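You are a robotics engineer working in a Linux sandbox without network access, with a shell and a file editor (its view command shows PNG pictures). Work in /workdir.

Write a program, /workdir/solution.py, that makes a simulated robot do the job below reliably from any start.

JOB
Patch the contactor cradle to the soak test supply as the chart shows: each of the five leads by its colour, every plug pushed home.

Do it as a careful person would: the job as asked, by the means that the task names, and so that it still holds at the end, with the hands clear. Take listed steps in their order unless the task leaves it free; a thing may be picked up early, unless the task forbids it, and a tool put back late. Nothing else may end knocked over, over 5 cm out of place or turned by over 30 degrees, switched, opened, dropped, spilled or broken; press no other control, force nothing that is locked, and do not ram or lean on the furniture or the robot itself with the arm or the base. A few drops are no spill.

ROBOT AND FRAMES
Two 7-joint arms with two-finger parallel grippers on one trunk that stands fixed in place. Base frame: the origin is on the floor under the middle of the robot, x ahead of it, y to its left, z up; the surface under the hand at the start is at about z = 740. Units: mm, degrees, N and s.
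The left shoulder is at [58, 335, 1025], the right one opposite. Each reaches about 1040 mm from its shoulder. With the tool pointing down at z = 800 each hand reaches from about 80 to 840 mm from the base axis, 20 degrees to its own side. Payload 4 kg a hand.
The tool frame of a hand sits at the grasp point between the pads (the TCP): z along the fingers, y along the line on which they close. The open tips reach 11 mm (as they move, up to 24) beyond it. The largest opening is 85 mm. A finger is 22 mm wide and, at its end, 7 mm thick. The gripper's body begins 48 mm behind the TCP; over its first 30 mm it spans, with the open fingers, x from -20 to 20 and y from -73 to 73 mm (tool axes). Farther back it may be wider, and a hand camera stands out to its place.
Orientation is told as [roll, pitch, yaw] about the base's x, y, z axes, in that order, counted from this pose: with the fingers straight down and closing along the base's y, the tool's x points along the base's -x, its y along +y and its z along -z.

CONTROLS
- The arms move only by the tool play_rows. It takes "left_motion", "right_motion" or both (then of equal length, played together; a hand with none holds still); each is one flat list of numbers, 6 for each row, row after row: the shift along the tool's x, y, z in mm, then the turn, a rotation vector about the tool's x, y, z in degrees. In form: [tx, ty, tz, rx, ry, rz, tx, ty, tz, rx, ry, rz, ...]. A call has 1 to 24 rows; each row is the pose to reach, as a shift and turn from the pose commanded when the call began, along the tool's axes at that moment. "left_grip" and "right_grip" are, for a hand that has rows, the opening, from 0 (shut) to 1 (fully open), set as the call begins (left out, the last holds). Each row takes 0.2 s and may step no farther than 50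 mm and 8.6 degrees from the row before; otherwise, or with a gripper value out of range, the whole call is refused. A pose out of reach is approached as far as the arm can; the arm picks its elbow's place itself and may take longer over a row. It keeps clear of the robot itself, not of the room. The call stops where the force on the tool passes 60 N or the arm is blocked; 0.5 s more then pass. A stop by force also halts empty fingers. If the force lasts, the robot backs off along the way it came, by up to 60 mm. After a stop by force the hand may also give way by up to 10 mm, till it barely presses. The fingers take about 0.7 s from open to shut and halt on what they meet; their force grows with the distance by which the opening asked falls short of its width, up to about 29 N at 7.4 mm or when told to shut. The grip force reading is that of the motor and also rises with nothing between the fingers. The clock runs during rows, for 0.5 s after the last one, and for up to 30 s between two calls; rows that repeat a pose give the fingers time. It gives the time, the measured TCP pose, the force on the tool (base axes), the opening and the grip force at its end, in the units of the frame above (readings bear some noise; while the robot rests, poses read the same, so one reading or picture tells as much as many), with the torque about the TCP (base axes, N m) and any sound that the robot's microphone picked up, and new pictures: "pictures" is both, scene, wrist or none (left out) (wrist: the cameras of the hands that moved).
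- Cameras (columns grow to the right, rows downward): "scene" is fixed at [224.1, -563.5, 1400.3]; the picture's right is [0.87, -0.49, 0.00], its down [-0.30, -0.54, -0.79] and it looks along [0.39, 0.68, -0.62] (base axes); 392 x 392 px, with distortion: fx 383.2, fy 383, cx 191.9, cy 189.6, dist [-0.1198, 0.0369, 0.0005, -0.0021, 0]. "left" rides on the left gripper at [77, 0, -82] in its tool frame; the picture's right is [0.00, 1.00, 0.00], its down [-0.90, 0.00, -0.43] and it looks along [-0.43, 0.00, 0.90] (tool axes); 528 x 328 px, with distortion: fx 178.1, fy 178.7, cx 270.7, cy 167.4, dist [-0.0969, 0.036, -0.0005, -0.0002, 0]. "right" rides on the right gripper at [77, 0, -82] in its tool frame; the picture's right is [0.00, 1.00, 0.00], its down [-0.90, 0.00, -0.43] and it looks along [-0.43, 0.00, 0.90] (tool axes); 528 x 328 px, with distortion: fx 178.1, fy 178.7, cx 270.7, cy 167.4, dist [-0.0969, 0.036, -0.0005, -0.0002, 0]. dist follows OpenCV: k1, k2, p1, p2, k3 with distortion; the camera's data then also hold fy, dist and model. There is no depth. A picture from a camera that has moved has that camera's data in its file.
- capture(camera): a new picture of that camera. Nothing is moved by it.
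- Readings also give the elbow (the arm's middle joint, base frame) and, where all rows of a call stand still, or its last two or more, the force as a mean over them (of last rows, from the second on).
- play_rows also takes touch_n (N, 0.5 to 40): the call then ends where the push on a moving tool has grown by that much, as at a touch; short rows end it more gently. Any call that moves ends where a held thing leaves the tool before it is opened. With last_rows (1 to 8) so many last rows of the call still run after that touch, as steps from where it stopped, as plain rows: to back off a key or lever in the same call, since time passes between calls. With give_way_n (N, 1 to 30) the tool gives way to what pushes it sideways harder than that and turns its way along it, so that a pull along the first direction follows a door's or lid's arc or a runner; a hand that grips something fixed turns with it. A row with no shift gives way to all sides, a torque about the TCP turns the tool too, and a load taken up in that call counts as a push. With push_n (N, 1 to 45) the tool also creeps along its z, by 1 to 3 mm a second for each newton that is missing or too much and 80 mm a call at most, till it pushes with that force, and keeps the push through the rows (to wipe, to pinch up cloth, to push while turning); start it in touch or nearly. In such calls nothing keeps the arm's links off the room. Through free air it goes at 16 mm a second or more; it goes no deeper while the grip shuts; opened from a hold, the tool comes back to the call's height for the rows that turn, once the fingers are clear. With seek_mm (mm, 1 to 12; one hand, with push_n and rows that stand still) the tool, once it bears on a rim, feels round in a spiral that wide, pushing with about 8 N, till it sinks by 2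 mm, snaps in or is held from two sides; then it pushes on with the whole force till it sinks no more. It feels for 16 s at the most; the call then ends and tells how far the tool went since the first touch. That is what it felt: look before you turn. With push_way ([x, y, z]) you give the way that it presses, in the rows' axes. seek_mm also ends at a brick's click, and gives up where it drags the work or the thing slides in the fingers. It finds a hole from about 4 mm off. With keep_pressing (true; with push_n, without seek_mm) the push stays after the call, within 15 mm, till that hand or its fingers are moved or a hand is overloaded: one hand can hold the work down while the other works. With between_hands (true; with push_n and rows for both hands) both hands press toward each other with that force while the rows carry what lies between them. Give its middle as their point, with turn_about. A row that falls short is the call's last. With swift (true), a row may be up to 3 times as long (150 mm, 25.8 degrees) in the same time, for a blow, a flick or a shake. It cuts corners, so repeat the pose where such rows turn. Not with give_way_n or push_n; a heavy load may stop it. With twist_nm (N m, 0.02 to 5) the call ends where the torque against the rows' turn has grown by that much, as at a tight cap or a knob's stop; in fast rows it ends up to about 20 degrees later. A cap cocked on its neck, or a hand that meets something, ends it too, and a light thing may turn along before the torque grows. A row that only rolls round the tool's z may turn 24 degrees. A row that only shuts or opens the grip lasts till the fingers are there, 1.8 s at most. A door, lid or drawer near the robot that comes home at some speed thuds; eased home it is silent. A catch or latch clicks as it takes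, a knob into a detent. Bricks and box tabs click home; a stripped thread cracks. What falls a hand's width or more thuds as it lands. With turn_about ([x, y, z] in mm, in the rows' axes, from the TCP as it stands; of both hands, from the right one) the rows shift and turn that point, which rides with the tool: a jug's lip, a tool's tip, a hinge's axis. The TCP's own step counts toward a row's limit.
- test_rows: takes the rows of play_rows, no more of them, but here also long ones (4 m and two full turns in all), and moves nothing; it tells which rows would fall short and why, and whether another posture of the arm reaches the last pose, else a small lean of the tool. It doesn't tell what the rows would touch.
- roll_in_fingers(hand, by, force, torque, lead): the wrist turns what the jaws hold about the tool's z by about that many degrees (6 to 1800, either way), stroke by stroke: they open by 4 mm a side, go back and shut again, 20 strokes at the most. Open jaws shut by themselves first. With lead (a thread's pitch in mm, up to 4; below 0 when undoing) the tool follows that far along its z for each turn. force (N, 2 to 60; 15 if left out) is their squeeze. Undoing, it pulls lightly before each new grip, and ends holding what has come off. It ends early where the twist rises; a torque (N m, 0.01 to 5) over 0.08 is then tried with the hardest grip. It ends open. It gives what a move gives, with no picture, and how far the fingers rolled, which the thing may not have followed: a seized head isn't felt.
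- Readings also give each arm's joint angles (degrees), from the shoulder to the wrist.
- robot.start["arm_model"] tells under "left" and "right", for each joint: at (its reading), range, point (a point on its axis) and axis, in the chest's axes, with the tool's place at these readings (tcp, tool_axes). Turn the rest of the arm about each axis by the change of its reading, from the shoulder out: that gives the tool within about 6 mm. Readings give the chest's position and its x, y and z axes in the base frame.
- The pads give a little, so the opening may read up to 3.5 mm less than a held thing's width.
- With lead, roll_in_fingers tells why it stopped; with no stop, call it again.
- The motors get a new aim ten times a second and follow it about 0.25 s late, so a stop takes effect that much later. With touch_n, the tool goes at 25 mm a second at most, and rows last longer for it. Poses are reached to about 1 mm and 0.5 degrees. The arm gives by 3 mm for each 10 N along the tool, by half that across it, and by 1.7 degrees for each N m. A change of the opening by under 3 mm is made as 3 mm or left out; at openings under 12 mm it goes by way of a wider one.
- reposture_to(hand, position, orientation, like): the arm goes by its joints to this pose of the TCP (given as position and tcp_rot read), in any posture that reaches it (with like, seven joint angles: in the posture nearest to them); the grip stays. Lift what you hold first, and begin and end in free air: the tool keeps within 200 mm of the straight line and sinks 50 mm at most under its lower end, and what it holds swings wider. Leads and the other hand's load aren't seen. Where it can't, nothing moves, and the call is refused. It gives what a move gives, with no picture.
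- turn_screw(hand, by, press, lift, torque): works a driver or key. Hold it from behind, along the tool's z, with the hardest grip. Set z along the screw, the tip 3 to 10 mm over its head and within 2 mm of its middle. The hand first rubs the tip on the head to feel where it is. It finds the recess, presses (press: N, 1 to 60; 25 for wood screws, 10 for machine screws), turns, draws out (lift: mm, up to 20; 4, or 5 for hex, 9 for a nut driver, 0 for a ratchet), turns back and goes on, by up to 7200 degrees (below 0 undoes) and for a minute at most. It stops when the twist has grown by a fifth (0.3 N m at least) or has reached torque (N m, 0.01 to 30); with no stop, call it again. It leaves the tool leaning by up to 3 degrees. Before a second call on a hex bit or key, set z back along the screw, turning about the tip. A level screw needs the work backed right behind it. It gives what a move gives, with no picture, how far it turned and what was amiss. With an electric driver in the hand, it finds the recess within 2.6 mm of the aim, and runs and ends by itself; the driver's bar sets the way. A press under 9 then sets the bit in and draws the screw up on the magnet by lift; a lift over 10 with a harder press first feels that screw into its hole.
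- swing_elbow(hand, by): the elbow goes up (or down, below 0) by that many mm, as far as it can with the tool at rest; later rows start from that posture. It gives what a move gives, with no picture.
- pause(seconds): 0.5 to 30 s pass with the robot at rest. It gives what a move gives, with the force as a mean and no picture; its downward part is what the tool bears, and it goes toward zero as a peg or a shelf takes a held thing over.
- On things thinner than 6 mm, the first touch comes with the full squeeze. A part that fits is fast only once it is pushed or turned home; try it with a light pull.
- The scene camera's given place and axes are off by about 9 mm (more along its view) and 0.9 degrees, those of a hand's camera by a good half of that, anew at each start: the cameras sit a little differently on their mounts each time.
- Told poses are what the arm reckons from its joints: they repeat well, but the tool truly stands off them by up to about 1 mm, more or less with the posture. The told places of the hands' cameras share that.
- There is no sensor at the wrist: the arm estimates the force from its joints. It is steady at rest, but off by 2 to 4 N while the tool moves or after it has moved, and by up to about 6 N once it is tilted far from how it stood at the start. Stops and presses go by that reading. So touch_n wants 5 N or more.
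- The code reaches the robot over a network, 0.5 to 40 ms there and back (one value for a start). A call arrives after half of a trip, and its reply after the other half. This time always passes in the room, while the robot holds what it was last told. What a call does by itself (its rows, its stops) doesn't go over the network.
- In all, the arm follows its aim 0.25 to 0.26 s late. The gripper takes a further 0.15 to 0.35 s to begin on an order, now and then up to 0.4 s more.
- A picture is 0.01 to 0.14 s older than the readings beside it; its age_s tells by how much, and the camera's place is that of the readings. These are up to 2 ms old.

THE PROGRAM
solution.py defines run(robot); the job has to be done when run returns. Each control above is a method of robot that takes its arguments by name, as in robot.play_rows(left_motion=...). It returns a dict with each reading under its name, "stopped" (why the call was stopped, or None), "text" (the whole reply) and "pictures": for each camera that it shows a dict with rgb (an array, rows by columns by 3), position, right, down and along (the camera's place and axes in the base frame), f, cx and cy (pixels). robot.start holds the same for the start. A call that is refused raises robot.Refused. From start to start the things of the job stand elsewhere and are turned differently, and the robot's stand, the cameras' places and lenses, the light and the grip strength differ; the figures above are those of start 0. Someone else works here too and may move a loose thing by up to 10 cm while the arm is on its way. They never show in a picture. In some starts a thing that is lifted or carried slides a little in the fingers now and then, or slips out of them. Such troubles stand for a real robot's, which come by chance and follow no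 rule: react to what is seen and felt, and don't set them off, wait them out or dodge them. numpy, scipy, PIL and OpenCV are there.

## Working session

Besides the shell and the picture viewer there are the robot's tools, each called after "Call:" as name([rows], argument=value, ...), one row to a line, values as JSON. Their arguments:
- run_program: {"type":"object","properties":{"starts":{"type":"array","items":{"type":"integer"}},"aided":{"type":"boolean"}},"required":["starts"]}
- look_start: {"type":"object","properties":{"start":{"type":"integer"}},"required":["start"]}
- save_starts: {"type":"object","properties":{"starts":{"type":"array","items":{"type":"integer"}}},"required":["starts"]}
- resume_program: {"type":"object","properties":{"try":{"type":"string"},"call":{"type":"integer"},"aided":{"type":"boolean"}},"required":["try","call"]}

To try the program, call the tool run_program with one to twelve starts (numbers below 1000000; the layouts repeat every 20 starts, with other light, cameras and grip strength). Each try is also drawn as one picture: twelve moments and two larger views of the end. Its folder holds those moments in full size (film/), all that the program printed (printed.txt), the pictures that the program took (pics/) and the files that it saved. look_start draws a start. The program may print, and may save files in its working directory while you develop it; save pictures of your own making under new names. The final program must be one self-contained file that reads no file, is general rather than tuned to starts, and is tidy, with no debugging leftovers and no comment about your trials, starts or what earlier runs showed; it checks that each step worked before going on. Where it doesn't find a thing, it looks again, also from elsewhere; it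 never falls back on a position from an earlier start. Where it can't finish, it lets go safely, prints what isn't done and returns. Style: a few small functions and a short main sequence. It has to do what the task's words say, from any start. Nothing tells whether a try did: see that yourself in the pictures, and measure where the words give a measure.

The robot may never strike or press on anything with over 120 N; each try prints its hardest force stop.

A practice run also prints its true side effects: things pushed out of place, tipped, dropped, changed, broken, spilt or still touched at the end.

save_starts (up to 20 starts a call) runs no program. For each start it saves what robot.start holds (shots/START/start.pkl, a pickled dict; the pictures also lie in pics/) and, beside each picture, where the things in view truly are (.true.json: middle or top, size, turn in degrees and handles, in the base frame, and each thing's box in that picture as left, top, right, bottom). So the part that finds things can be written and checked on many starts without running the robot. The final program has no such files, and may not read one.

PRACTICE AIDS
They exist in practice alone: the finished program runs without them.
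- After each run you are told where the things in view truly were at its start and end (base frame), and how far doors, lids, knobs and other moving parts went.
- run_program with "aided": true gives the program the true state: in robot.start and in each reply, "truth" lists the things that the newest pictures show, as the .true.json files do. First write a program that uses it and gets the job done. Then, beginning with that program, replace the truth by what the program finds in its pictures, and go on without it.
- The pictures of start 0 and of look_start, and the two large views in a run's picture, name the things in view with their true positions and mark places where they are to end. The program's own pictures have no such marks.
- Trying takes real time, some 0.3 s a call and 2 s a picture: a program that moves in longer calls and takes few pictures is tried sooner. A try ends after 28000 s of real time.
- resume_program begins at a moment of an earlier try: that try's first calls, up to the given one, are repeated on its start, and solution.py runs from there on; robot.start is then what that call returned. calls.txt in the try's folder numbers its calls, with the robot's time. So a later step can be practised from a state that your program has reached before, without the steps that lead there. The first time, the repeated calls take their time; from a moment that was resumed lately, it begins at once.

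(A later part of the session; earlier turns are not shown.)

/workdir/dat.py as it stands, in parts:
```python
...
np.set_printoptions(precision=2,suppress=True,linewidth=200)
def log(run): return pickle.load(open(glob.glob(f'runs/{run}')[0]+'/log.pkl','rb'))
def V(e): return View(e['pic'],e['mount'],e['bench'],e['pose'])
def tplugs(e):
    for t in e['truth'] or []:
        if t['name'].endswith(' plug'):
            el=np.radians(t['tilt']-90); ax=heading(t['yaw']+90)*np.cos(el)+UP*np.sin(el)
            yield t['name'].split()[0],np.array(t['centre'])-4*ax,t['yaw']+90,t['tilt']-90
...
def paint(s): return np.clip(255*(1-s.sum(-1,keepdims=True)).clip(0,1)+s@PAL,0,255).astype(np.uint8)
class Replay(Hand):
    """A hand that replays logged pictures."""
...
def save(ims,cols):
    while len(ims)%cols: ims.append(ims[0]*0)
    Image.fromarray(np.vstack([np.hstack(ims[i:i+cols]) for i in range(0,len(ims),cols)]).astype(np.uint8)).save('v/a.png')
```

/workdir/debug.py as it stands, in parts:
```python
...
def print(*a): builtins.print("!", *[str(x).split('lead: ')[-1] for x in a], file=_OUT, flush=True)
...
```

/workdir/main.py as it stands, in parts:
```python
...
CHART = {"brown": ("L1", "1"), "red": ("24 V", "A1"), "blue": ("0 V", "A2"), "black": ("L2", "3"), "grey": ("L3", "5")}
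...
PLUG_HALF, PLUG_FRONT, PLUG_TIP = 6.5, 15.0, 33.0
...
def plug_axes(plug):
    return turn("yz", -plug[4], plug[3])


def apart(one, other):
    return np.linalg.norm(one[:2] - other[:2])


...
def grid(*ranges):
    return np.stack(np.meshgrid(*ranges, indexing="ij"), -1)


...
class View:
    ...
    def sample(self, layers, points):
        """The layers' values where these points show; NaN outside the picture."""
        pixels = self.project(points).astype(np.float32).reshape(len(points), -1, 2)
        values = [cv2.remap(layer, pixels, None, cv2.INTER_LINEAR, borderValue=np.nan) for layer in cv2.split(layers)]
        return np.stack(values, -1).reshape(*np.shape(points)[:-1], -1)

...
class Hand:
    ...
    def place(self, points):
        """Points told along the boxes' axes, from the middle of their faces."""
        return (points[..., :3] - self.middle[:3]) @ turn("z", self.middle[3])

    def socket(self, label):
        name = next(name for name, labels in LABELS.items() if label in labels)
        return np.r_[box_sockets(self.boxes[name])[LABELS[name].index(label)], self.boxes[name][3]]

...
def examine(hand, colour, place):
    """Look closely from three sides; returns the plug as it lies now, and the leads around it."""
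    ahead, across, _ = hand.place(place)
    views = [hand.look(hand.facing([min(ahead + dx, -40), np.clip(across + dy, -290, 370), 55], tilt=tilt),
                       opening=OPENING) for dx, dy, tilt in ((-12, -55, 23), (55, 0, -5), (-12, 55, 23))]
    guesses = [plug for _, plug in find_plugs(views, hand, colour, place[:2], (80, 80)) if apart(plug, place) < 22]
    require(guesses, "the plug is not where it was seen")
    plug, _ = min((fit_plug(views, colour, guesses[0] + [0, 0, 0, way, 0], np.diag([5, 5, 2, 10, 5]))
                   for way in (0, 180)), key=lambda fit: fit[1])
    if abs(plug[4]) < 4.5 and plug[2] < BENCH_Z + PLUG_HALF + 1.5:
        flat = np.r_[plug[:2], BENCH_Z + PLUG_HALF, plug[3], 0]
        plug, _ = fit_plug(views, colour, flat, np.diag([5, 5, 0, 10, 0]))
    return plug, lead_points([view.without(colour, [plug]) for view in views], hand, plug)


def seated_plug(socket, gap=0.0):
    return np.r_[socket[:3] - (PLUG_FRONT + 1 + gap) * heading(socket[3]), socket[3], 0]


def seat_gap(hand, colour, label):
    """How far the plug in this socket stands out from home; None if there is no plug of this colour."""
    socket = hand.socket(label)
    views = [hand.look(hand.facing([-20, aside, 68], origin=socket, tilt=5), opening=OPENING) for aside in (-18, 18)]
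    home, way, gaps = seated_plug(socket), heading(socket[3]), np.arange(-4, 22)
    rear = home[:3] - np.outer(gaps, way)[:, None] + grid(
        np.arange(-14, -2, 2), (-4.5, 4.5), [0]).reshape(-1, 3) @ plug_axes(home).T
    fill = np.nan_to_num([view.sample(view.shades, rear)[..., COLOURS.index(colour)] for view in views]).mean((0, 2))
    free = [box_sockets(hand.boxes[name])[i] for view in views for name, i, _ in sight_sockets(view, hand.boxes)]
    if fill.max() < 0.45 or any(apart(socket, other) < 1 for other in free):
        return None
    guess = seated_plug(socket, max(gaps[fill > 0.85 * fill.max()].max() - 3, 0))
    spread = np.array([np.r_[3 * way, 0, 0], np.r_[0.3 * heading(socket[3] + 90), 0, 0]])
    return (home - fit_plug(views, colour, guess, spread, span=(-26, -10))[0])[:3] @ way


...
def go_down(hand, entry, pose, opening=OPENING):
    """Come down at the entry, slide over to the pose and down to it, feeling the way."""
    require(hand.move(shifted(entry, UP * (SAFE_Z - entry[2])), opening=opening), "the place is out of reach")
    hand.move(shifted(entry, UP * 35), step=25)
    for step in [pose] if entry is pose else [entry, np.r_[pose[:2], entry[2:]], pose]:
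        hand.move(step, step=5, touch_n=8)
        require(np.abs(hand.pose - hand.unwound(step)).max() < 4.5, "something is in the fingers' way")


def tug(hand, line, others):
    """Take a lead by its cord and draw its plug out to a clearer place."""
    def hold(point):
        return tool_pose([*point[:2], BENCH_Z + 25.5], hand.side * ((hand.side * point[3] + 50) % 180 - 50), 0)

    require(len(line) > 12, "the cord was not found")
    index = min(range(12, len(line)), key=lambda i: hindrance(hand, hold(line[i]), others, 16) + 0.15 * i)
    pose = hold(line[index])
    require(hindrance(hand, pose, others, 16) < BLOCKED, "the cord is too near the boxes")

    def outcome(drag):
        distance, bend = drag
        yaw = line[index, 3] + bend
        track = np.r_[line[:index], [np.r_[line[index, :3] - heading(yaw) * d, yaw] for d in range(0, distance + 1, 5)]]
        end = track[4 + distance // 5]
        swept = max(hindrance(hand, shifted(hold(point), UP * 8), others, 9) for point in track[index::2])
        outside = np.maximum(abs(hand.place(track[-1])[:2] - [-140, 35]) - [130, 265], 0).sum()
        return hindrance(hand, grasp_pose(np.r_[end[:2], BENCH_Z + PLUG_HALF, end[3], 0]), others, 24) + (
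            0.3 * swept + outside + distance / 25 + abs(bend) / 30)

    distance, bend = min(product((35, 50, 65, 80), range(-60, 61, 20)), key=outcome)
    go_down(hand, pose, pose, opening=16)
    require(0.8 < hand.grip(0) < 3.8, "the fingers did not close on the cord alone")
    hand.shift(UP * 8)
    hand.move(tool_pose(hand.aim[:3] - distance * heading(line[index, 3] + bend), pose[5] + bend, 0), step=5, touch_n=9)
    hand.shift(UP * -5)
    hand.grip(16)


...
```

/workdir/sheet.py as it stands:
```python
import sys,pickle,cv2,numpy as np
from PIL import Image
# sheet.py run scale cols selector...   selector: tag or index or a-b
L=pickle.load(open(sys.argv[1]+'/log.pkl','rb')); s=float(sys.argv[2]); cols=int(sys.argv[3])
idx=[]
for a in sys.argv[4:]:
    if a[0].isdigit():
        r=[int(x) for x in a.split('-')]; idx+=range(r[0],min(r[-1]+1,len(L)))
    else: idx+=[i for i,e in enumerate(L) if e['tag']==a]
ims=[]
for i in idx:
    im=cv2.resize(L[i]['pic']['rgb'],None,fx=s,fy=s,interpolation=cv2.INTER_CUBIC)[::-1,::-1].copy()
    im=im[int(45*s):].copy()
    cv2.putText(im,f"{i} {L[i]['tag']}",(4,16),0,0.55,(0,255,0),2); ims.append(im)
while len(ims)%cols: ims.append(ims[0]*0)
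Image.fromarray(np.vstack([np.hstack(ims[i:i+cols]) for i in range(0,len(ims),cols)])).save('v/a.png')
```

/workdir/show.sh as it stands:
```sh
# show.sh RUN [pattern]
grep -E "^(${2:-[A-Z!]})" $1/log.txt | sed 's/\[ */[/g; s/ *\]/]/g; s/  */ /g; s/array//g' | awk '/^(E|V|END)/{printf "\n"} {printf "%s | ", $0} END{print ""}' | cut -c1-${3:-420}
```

```bash
cd /workdir; cp main.py main_v2.py; for s in 0 13; do echo "== $s"; bash show.sh runs/012_start$s "[A-Z!]" 330 | sed 's/the fingers did not close on the/NOTCLOSED/g; s/the plug is not where it was seen/NOTTHERE/g'; done
```

```text
== 0

V r [-0.8 1.3 -2.1] [594.3 139.6 -0.1] [593.7 -70.5 -0.1] | 
V l [6.2 4.1 8.1] [594.7 141.1 0.3] [595.5 -69.0 0.2] | 
E brown r p21 c59 [-130 -17 0 20 0] [0 -1 -0 0] | G 0/0[0 0] | I [0 0 0 0] | P 16.5s[0.9 -0.4] | C 1 -0.2 [0 0 -0 0] | 
E brown l p29 c95 [-142 38 0 51 0] [-1 -1 -0 0] | G 0/0[-0 0] | I [-0 -0 0 0] | P 17.4s[-0.1 -0.2] | C L1 -0.6 [-0 -1 -0 0] | 
E red l p37 c129 [-54 112 0 5 0] [-0 -1 -0 0] | G 0/0[0 0] | I [-1 -1 0 0] | P 16.7s[0.1 -0.2] | C A1 1.4 [-1 -1 -0 0] | 
E red l p45 c163 [-58 166 0 17 0] [-1 -1 0 -1] | G 10/38 slide[0 -26] | I [-2 -1 -0 0] | P 17.2s[0.0 -0.4] | C 24V 0.4 [-1 -1 -0 0] | 
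E blue r p53 c200 [-81 -131 0 15 0] [1 -1 -0 0] | G 0/0[0 0] | I [0 0 -0 0] | P 17.2s[0.6 -0.2] | C A2 -1.1 [0 0 -0 0] | 
E blue l p61 c235 [-83 -79 0 27 0] [-1 -1 -0 0] | G 2/2[-6 0] | I [-1 -1 0 0] | P 16.9s[0.2 -0.7] | C 0V 0.4 [-1 -1 -0 0] | 
E black l p69 c270 [-157 -169 0 4 0] [-1 -1 -0 0] | G 0/0[-0 0] | I [-1 -1 -1 0] | P 16.5s[0.5 -0.2] | C L2 -1.8 [-1 -1 -0 0] | 
E black r p77 c306 [-151 -177 0 -70 0] [-0 1 0 0] | G 0/0[0 -0] | I [-1 -0 -0 0] | P 17.4s[0.6 -0.0] | C 3 -1.2 [0 0 -0 0] | 
E grey l p85 c341 [-12 217 0 53 0] [-1 0 -0 0] | G 1000/1000[0 0] | ! NOTCLOSED cord alone | 
E grey l p90 c357 [-11 216 0 57 0] [-1 0 -0 0] | G 1000/1000[0 0] | S 363 tug the force on the tool ch [3 3 0] | T tug | 
E grey l p95 c376 [-12 216 0 59 0] [-1 0 -0 0] | G 1000/1000[-0 -0] | S 382 tug the force on the tool ch [2 3 0] | T tug | ! NOTTHERE | ! NOTTHERE | ! NOTTHERE | ! NOTTHERE | 
E grey l p130 c466 [-11 207 0 57 0] [-2 0 -0 0] | G 1000/1000[0 0] | S 472 tug the force on the tool ch [1 2 1] | T tug | ! NOTTHERE | ! NOTTHERE | C A2 -0.9 [0 0 -0 0] | C 5 None  | C 3 -1.1 [0 0 -0 0] | C 1 1.6 [0 0 -0 0] | C A1 1.3 [0 0 -0 0] | C 0V 0.4 [-0 0 0 0] | C 24V 1.0 
E grey l p169 c560 [-11 201 0 58 0] [-2 0 -0 0] | G 1000/1000[0 0] | S 566 tug the force on the tool ch [-1 4 0] | T tug | ! NOTTHERE | ! NOTTHERE | ! NOTTHERE | ! NOTTHERE | ! NOTTHERE | 
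E grey r p211 c665 [-10 197 0 59 0] [-0 1 -0 0] | G 1000/1000[0 0] | ! the cord is too near the boxes | ! NOTTHERE | ! NOTTHERE | ! NOTTHERE | C A2 -0.9 [0 0 -0 0] | C 5 None  | C 3 -1.3 [0 0 -0 0] | C 1 1.5 [0 0 -0 0] | C A1 1.3 [0 0 -0 0] | C 0V 0.4 [-0
END 827.7 cpu 48 | 
== 13

V r [-0.3 0.2 -0.1] [645.9 -120.2 -0.1] [646.0 89.6 -0.0] | 
V l [-0.2 1.4 1.0] [645.2 -120.1 -0.0] [645.3 89.9 -0.1] | 
E brown r p21 c59 [-82 -17 0 -34 0] [-2 -0 -0 0] | G 0/0[0 0] | I [-1 0 -1 1] | P 16.1s[0.2 0.9] | C 1 1.3 [-2 0 -1 1] | 
E brown l p29 c94 [-58 27 0 -38 0] [-1 -1 -0 0] | G 0/0[0 0] | I [-0 -1 -0 0] | P 16.5s[0.9 -0.4] | C L1 0.3 [-1 0 -0 0] | 
E red l p37 c129 [-84 162 0 4 0] [0 -1 -0 0] | G 54/70 slide[-0 -26] | T tug | 
E red r p42 c149 [-143 172 0 -2 0] [-2 -0 0 -1] | G 0/0[-0 0] | I [-1 0 8 3] | P -0.5 | P -0.4 | P -0.6 | P -0.4 | P -0.6 | P -0.6 | P -0.6 | P -0.6 | P 15.3s[0.2 -6.6] | C A1 1.7 [-2 0 0 1] | 
E red l p50 c228 [-94 202 5 54 -10] [-1 -2 1 -12] | G 1/1[0 -0] | S 231 go_down the force on the tool ch [-1 -0 0] | I [0 -1 -2 -3] | P 0.3 | P 16.3s[0.7 0.2] | C 24V 0.8 [-1 0 -0 0] | 
E blue r p58 c269 [-71 -122 0 -8 0] [-3 0 -0 0] | G 0/0[-0 0] | I [-2 0 -0 0] | P 17.3s[0.6 -0.1] | C A2 -0.4 [-2 0 0 1] | 
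E blue r p66 c303 [-64 -74 0 7 0] [-2 0 -0 0] | G 5/20 slide[-15 -14] | I [-2 0 0 0] | P 16.7s[0.3 -0.4] | C 0V -0.1 [-2 0 0 0] | 
E black r p74 c340 [-136 -189 0 31 0] [-1 1 -0 0] | G 0/0[0 -0] | I [-1 1 -0 0] | P 16.1s[0.6 -0.2] | C L2 -0.3 [-1 0 -0 0] | 
E black r p82 c379 [-137 -155 0 -55 0] [-1 -1 0 -1] | G 18/18[3 3] | S 385 tug the force on the tool ch [4 -3 -0] | T tug | 
E black r p87 c398 [-143 -121 0 -80 0] [-1 -1 2 -7] | G 18/22 slide[-15 0] | I [1 1 1 0] | P 14.4s[0.4 -1.5] | C 3 -0.5 [-2 0 0 1] | 
E grey r p95 c435 [-108 147 0 -11 0] [-2 -0 -0 0] | G 10/45 slide[-45 0] | I [-2 0 -0 0] | P 17.1s[0.2 0.2] | C 5 -1.4 [-2 0 0 0] | 
E grey l p103 c474 [-120 186 0 56 0] [-0 1 -0 0] | G 0/0[-0 -0] | I [0 0 -0 0] | P 15.5s[0.8 -0.7] | C L3 -2.1 [-1 0 -0 1] | C L1 0.9 [-1 0 -0 0] | C L2 -0.1 [-1 0 -0 0] | C L3 -3.1 [-1 0 -0 1] | C 24V 2.7 [-1 0 -0 0] | C 0V 0.2 [-1 0 -0 0] | C A1 1.7 [-1 0 0 0] | C 1 4.5 [-2 0 0 0] | C 3 0.0 [-2 0 0 0] | C 5 -1.9 [-2 0 0 0] | C
END 806.1 cpu 36 | 
```

```bash
cd /workdir && cat > show.py <<'E'
# show.py RUN... : only the eventful attempts
import sys,re,glob
for pat in sys.argv[1:]:
  for run in sorted(glob.glob('runs/'+pat)):
    recs=[]; 
    for l in open(run+'/log.txt'):
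        if not re.match('[A-Z!]',l): continue
        l=l.strip().replace('the fingers did not close on the','NOTCLOSED').replace('the plug is not where it was seen','NOTTHERE').replace('the force on the tool ch','touch').replace("something is in the fingers' way",'INWAY').replace('-0 ','0 ').replace('-0]','0]')
        if re.match('E |END|V ',l) or not recs: recs.append([])
        recs[-1].append(l)
    print('==',run[5:],recs[-1][0] if recs else '')
    for r in recs[:-1]:
        kinds=[x.split()[0] for x in r]
        if kinds==['V']: continue
        # drop unremarkable seat checks
        def odd(x):
            p=x.split(); return p[0]!='C' or p[2]=='None' or abs(float(p[2]))>2.5 or (len(p)>3 and abs(float(p[3][1:]))>3)
        r=[x for x in r if odd(x)]; kinds=[x.split()[0] for x in r]
        if kinds in (['E','G','I','P'],['E','G','P']) and 's' in r[-1] : continue
        out=[]
        for x in r:
            if out and out[-1][0]==x: out[-1][1]+=1
            else: out.append([x,1])
        print(' ',' | '.join(x+(f' x{n}' if n>1 else '') for x,n in out)[:400])
E
python show.py 012_start13 012_start5 012_start16 012_start2 012_start9
```

```text
== 012_start13 END 806.1 cpu 36
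  E red l p37 c129 [-84 162 0 4 0] [0 -1 0 0] | G 54/70 slide[0 -26] | T tug
  E red r p42 c149 [-143 172 0 -2 0] [-2 0 0 -1] | G 0/0[0 0] | I [-1 0 8 3] | P -0.5 | P -0.4 | P -0.6 | P -0.4 | P -0.6 x4 | P 15.3s[0.2 -6.6]
  E red l p50 c228 [-94 202 5 54 -10] [-1 -2 1 -12] | G 1/1[0 0] | S 231 go_down touch [-1 0 0] | I [0 -1 -2 -3] | P 0.3 | P 16.3s[0.7 0.2]
  E black r p82 c379 [-137 -155 0 -55 0] [-1 -1 0 -1] | G 18/18[3 3] | S 385 tug touch [4 -3 0] | T tug
  E grey l p103 c474 [-120 186 0 56 0] [0 1 0 0] | G 0/0[0 0] | I [0 0 0 0] | P 15.5s[0.8 -0.7] | C L3 -3.1 [-1 0 0 1] | C 24V 2.7 [-1 0 0 0] | C 1 4.5 [-2 0 0 0] | P 24.1[-0.0 -5.0] | T pressed | C 1 4.2 [-2 0 0 1] | P 23.9[0.1 -4.4] | T pressed | C 1 5.4 [-2 0 0 1] | P 23.6[0.0 -4.6] | T pressed | C 1 4.1 [-2 0 0 1] | P 27.6[0.4 -4.6] | T pressed | C 1 4.1 [-2 0 0 1] | P 24.8[0.2 -4.1] | T pressed
== 012_start5 END 804.5 cpu 35
  E grey l p93 c372 [-80 162 0 47 0] [0 0 0 0] | G 7/27 slide[0 38] | I [-1 0 0 0] | P 16.9s[0.6 -0.0] | C 24V 3.3 [-1 1 0 0] | C 1 5.5 [-1 0 0 0] | P 24.7[0.4 -4.6] | T pressed | C 1 5.7 [-1 0 0 1] | P 24.5[0.2 -4.1] | T pressed | C 1 5.3 [-1 0 0 1] | P 24.9[0.0 -4.2] | T pressed | C 1 5.9 [-1 0 0 1] | P 24.8[0.1 -4.3] | T pressed | C 1 4.9 [-1 0 0 1] | P 25.8[0.0 -4.2] | T pressed | C 1 4.5 [-1 0 
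== 012_start16 END 702.3 cpu 44
  E black l p69 c271 [-80 -177 0 -27 0] [-1 0 0 0] | G 8/37 slide[0 38] | ! NOTCLOSED plug alone | ! NOTTHERE x7
  E black l p127 c409 [-89 -223 0 -22 0] [-3 -6 0 0] | G 12/51 slide[-45 0] | T tug
  E grey l p140 c463 [-57 172 0 49 0] [-1 0 0 0] | G 16/36 slide[0 38] | T tug
  E grey l p153 c518 [-71 219 0 75 0] [-1 1 0 0] | G 0/0[0 0] | I [0 0 0 0] | P 16.2s[0.4 -0.1] | C 3 None
== 012_start2 END 805.4 cpu 38
  E grey l p85 c344 [-23 247 0 19 0] [-1 -1 0 0] | G 1/1[-3 0] | I [-1 -1 0 0] | P 15.9s[-0.4 0.3] | ! NOTTHERE x2
  E grey l p105 c411 [-90 167 0 47 0] [-2 0 0 0] | G 7/32 slide[0 26] | I [-4 -1 0 0] | P 19.5s[-0.1 -0.5] | C 24V 2.9 [-2 -1 0 0] | C 1 3.8 [0 0 0 0] | S 495 push the arm was blocked; the [-3 2 2] | P 14.9[0.6 -4.7] | T pressed | C 1 3.9 [0 0 0 0] | S 517 push the arm was blocked; the [-4 1 1] | P 15.0[0.7 -4.3] | T pressed | C 1 3.5 [0 0 0 0] | S 540 push the arm was blocked; the [-5 1 4] | P 16.3
== 012_start9 END 819.6 cpu 39
  E red r p37 c130 [-98 95 0 17 0] [1 1 0 0] | G 0/0[0 0] | I [1 0 0 0] | P 16.6s[0.7 -0.1] | ! NOTTHERE x2
  E black l p79 c298 [-153 -104 0 -11 0] [-1 0 0 0] | G 0/0[0 0] | S 306 put_back the arm was blocked; the [4 -11 -2] | ! the plug could not be carried to its socket
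  E grey l p108 c428 [-139 166 0 62 0] [0 0 0 0] | G 0/0[0 0] | I [0 1 0 0] | P 16.5s[-0.2 -0.3] | C 1 5.1 [0 1 0 0] | S 511 push the arm was blocked; the [-3 0 2] | P 17.2[0.8 -6.4] | T pressed | C 1 4.7 [0 1 0 1] | P 28.2[0.4 -6.1] | T pressed | C 1 5.3 [0 1 0 1] | P 28.5[0.6 -5.7] | T pressed | C 1 3.7 [0 1 0 1] | P 28.9[0.7 -4.6] | T pressed | C 1 6.7 [0 1 0 1] | P 24.0[0.7 -4.6] | T pressed | C
```

```bash
cd /workdir && python ex.py 012_start0 grey:85 grey:95 grey:100 grey:211; awk '$1>=358 && $1<=365' runs/012_start0/log.txt | grep "^  " | sed 's/\[ */[/g; s/ *\]/]/g; s/  */ /g' | cut -c1-130
```

```text
grey:85 [583.2 253.4 746.4  48.2  -6.1] 1000.0 1000.0
grey:95 [582.1 251.6 746.5  59.2   0. ] 1000.0 1000.0
grey:211 [ 580.8  225.9  746.5 -121.2    0. ] 1000.0 1000.0
 358 l 430s go_down [531.9 166.8 840. 0. 0. 68.7] e [-0.4 -0.4 -0.7 0.1 -0.1 0.2] F [-1.5 -0.4 1.6] w 16.1 
 359 l 431s go_down [531.9 166.8 800.5 0. 0. 68.7] e [0.2 -0.4 -0.2 0.1 -0.1 0.2] F [-0.9 -1.3 2.4] w 16.1 
 360 l 433s go_down [531.9 166.8 765.5 0. 0. 68.7] e [1.2 -0.2 1.8 -0.1 -0.2 0.2] F [0.5 0. 5.5] w 16.1 
 361 l 435s tug [532.2 166.7 766. -0. -0.1 68.7] e [2.2 -0.5 1.8 -0.5 -0.1 -0.1] F [3.7 -0.8 3.5] w 3.1 
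 362 l 436s tug [532.2 166.7 774. -0. -0.1 68.7] e [1.2 -0. -1.2 -0.2 0.1 -0.1] F [3.3 -1.3 -1.] w 2.9 
 363 l 437s tug [508.9 106.2 773.7 0. 0. 68.7] e [24.5 52.8 0.5 -0.5 -0.5 0.3] F [2.6 2.6 0.1] w 2.9 stopped in row 5 (left hand):
 364 l 438s tug [533.4 159. 769.2 -0.5 -0.5 69.] e [0.8 -0.2 1.2 -0.2 0. 0.] F [3.3 3.5 3.] w 2.9 
 365 l 440s tug [533.6 158.9 769.5 -0.6 -0.5 69.] e [0.9 0.4 1.4 -0.1 0. -0.1] F [0.7 1.1 -0.1] w 16.1 
```

View /workdir/v/a.png

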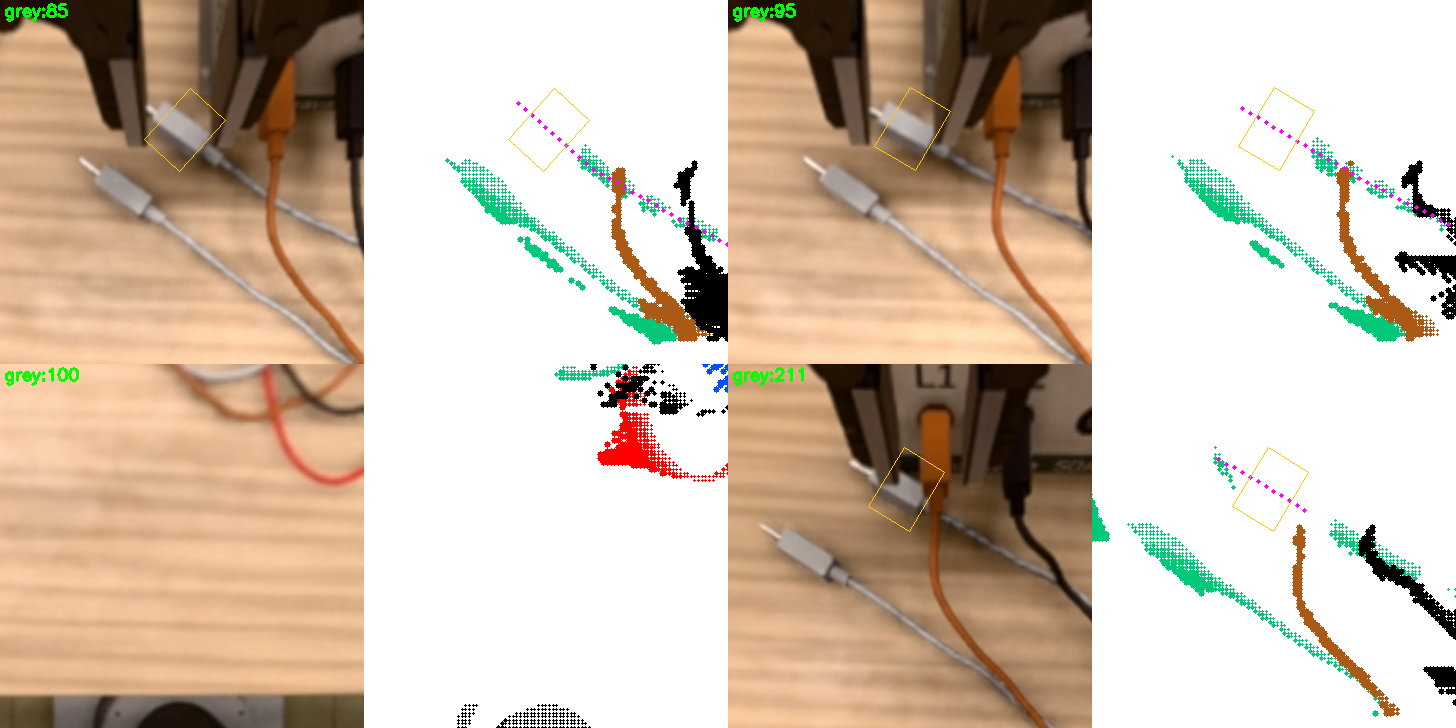

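```bash
cd /workdir && cat > seat.py <<'E'
from dat import *
import re,sys
def cases(run):
    L=log(run); idx=[i for i,e in enumerate(L) if e['tag']=='seat_gap'][::2]
    C=[l.split() for l in open(glob.glob(f'runs/{run}')[0]+'/log.txt') if l.startswith('C ')]
    for i,c in zip(idx,C):
        label={'24V':'24 V','0V':'0 V'}.get(c[1],c[1]); colour=[k for k in CHART if label in CHART[k]][0]
        yield L,i,colour,label,c[2]
if __name__=='__main__':
    ims=[]
    for run,lab,k in [a.split(':') for a in sys.argv[1:]]:
        L,i,c,label,g=[x for x in cases(run) if x[3].replace(' ','')==lab][int(k)]; h=Replay(L,i); s=h.socket(label)
        for e in L[i:i+2]:
            v=V(e); G=grid(s[0]+np.arange(10,-70,-.4),s[1]+np.arange(36,-36,-.4),[778.])[:,:,0]
            a=np.nan_to_num(v.sample(v.rgb,G)).clip(0,255).astype(np.uint8).copy(); cv2.putText(a,f'{lab} {g}',(4,190),0,0.55,(0,255,0),2)
            ims+=[a,paint(np.nan_to_num(v.sample(v.shades,G)))]
    save(ims,8)
E
python seat.py 012_start5:1:0 012_start5:1:1 012_start5:24V:1 012_start13:L3:1 012_start16:3:-2 012_start9:1:1
```

```text
(no output)
```

View /workdir/v/a.png

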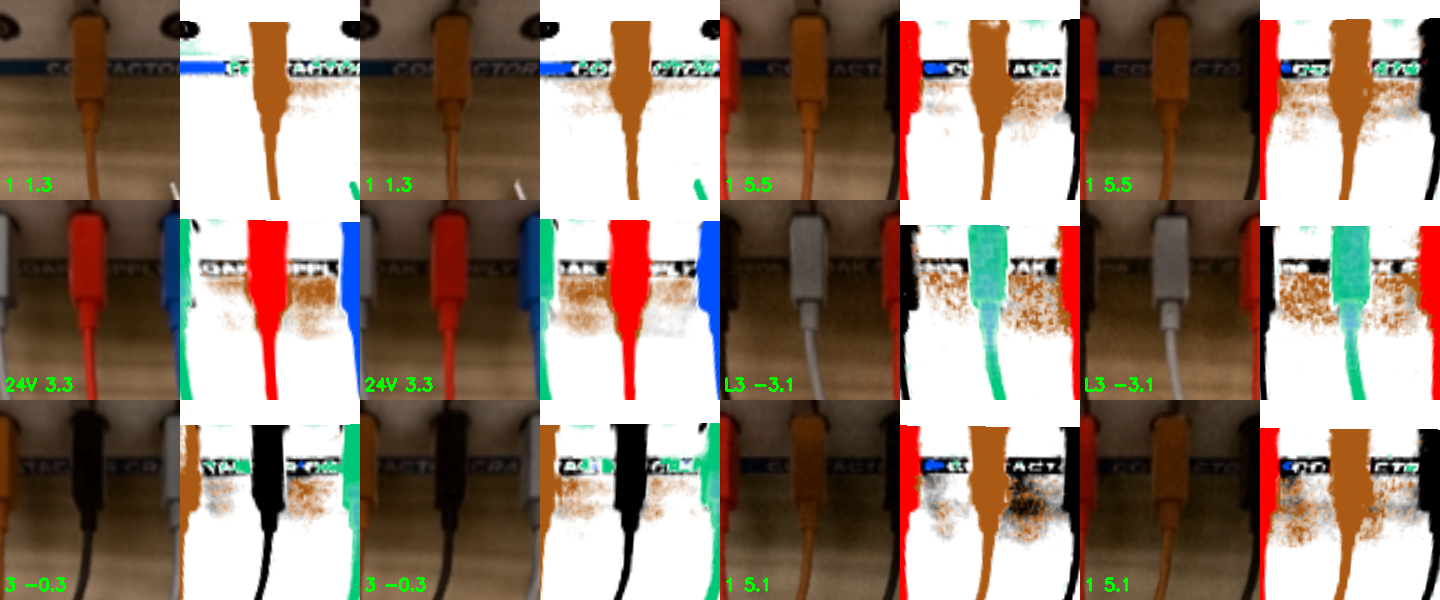

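```bash
cd /workdir && cat > t9.py <<'E'
from seat import *
import collections
from scipy.ndimage import gaussian_filter1d
W={'brown':(1,0,-1),'red':(1,-1,0),'blue':(-1,0,1),'black':(-1,0,0),'grey':(-1,0,1)}
R=collections.defaultdict(list)
for run in ('012_start0','012_start13','012_start5','012_start16','012_start2','012_start9'):
    for L,i,c,label,g in cases(run):
        h=Replay(L,i); s=h.socket(label); vs=[V(e) for e in L[i:i+2]]; home=seated_plug(s)
        t=[t for t in tplugs(L[i+1]) if t[0]==c and apart(t[1],home)<8 and t[1][2]>770]
        if g=='None' or not t:
            if t or g!='None': print('odd',run,i,label,g)
            continue
        gaps=np.arange(-6,20,0.25)
        pts=home[:3]+grid(-PLUG_FRONT-gaps,np.arange(-7,7.1,1),[-PLUG_HALF])[:,:,0]@plug_axes(home).T
        F=np.log(np.mean([v.sample(v.rgb,pts) for v in vs],axis=(0,2))+6)@W[c]
        F2=np.mean([np.log(v.sample(v.rgb,pts)+6) for v in vs],axis=(0,2))@W[c]
        R[c].append((gaps[gaussian_filter1d(F,5,order=1,mode='nearest').argmin()],gaps[gaussian_filter1d(F2,5,order=1,mode='nearest').argmin()],float(g),h.place(t[0][1]-0)[0]+16))
for c,v in R.items():
    v=np.array(v); print(c,len(v),'min',v.min(0),'med',np.median(v,0),'max',v.max(0))
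E
python t9.py; python sheet.py runs/012_start16 0.7 4 69-79
```

```text
brown 72 min [-1.25 -2.   -0.6  -1.95] med [ 1.25  8.5   4.1  -1.  ] max [15.5  10.    6.7   0.38]
red 35 min [-2.75 -3.   -0.1  -1.94] med [-0.25 -1.75  1.4  -1.16] max [9.5  9.25 3.5  0.36]
blue 34 min [-1.75 -3.   -1.1  -2.11] med [-1.   -1.5   0.1  -0.94] max [0.25 0.   1.3  0.42]
black 33 min [-0.75 -1.   -1.8  -1.87] med [-0.25  7.75 -0.4  -0.91] max [0.75 9.   1.8  6.24]
grey 28 min [-5.5  -1.   -3.1  -1.85] med [ 6.88 -0.5  -0.95 -1.22] max [8.5  0.75 0.3  0.4 ]
```

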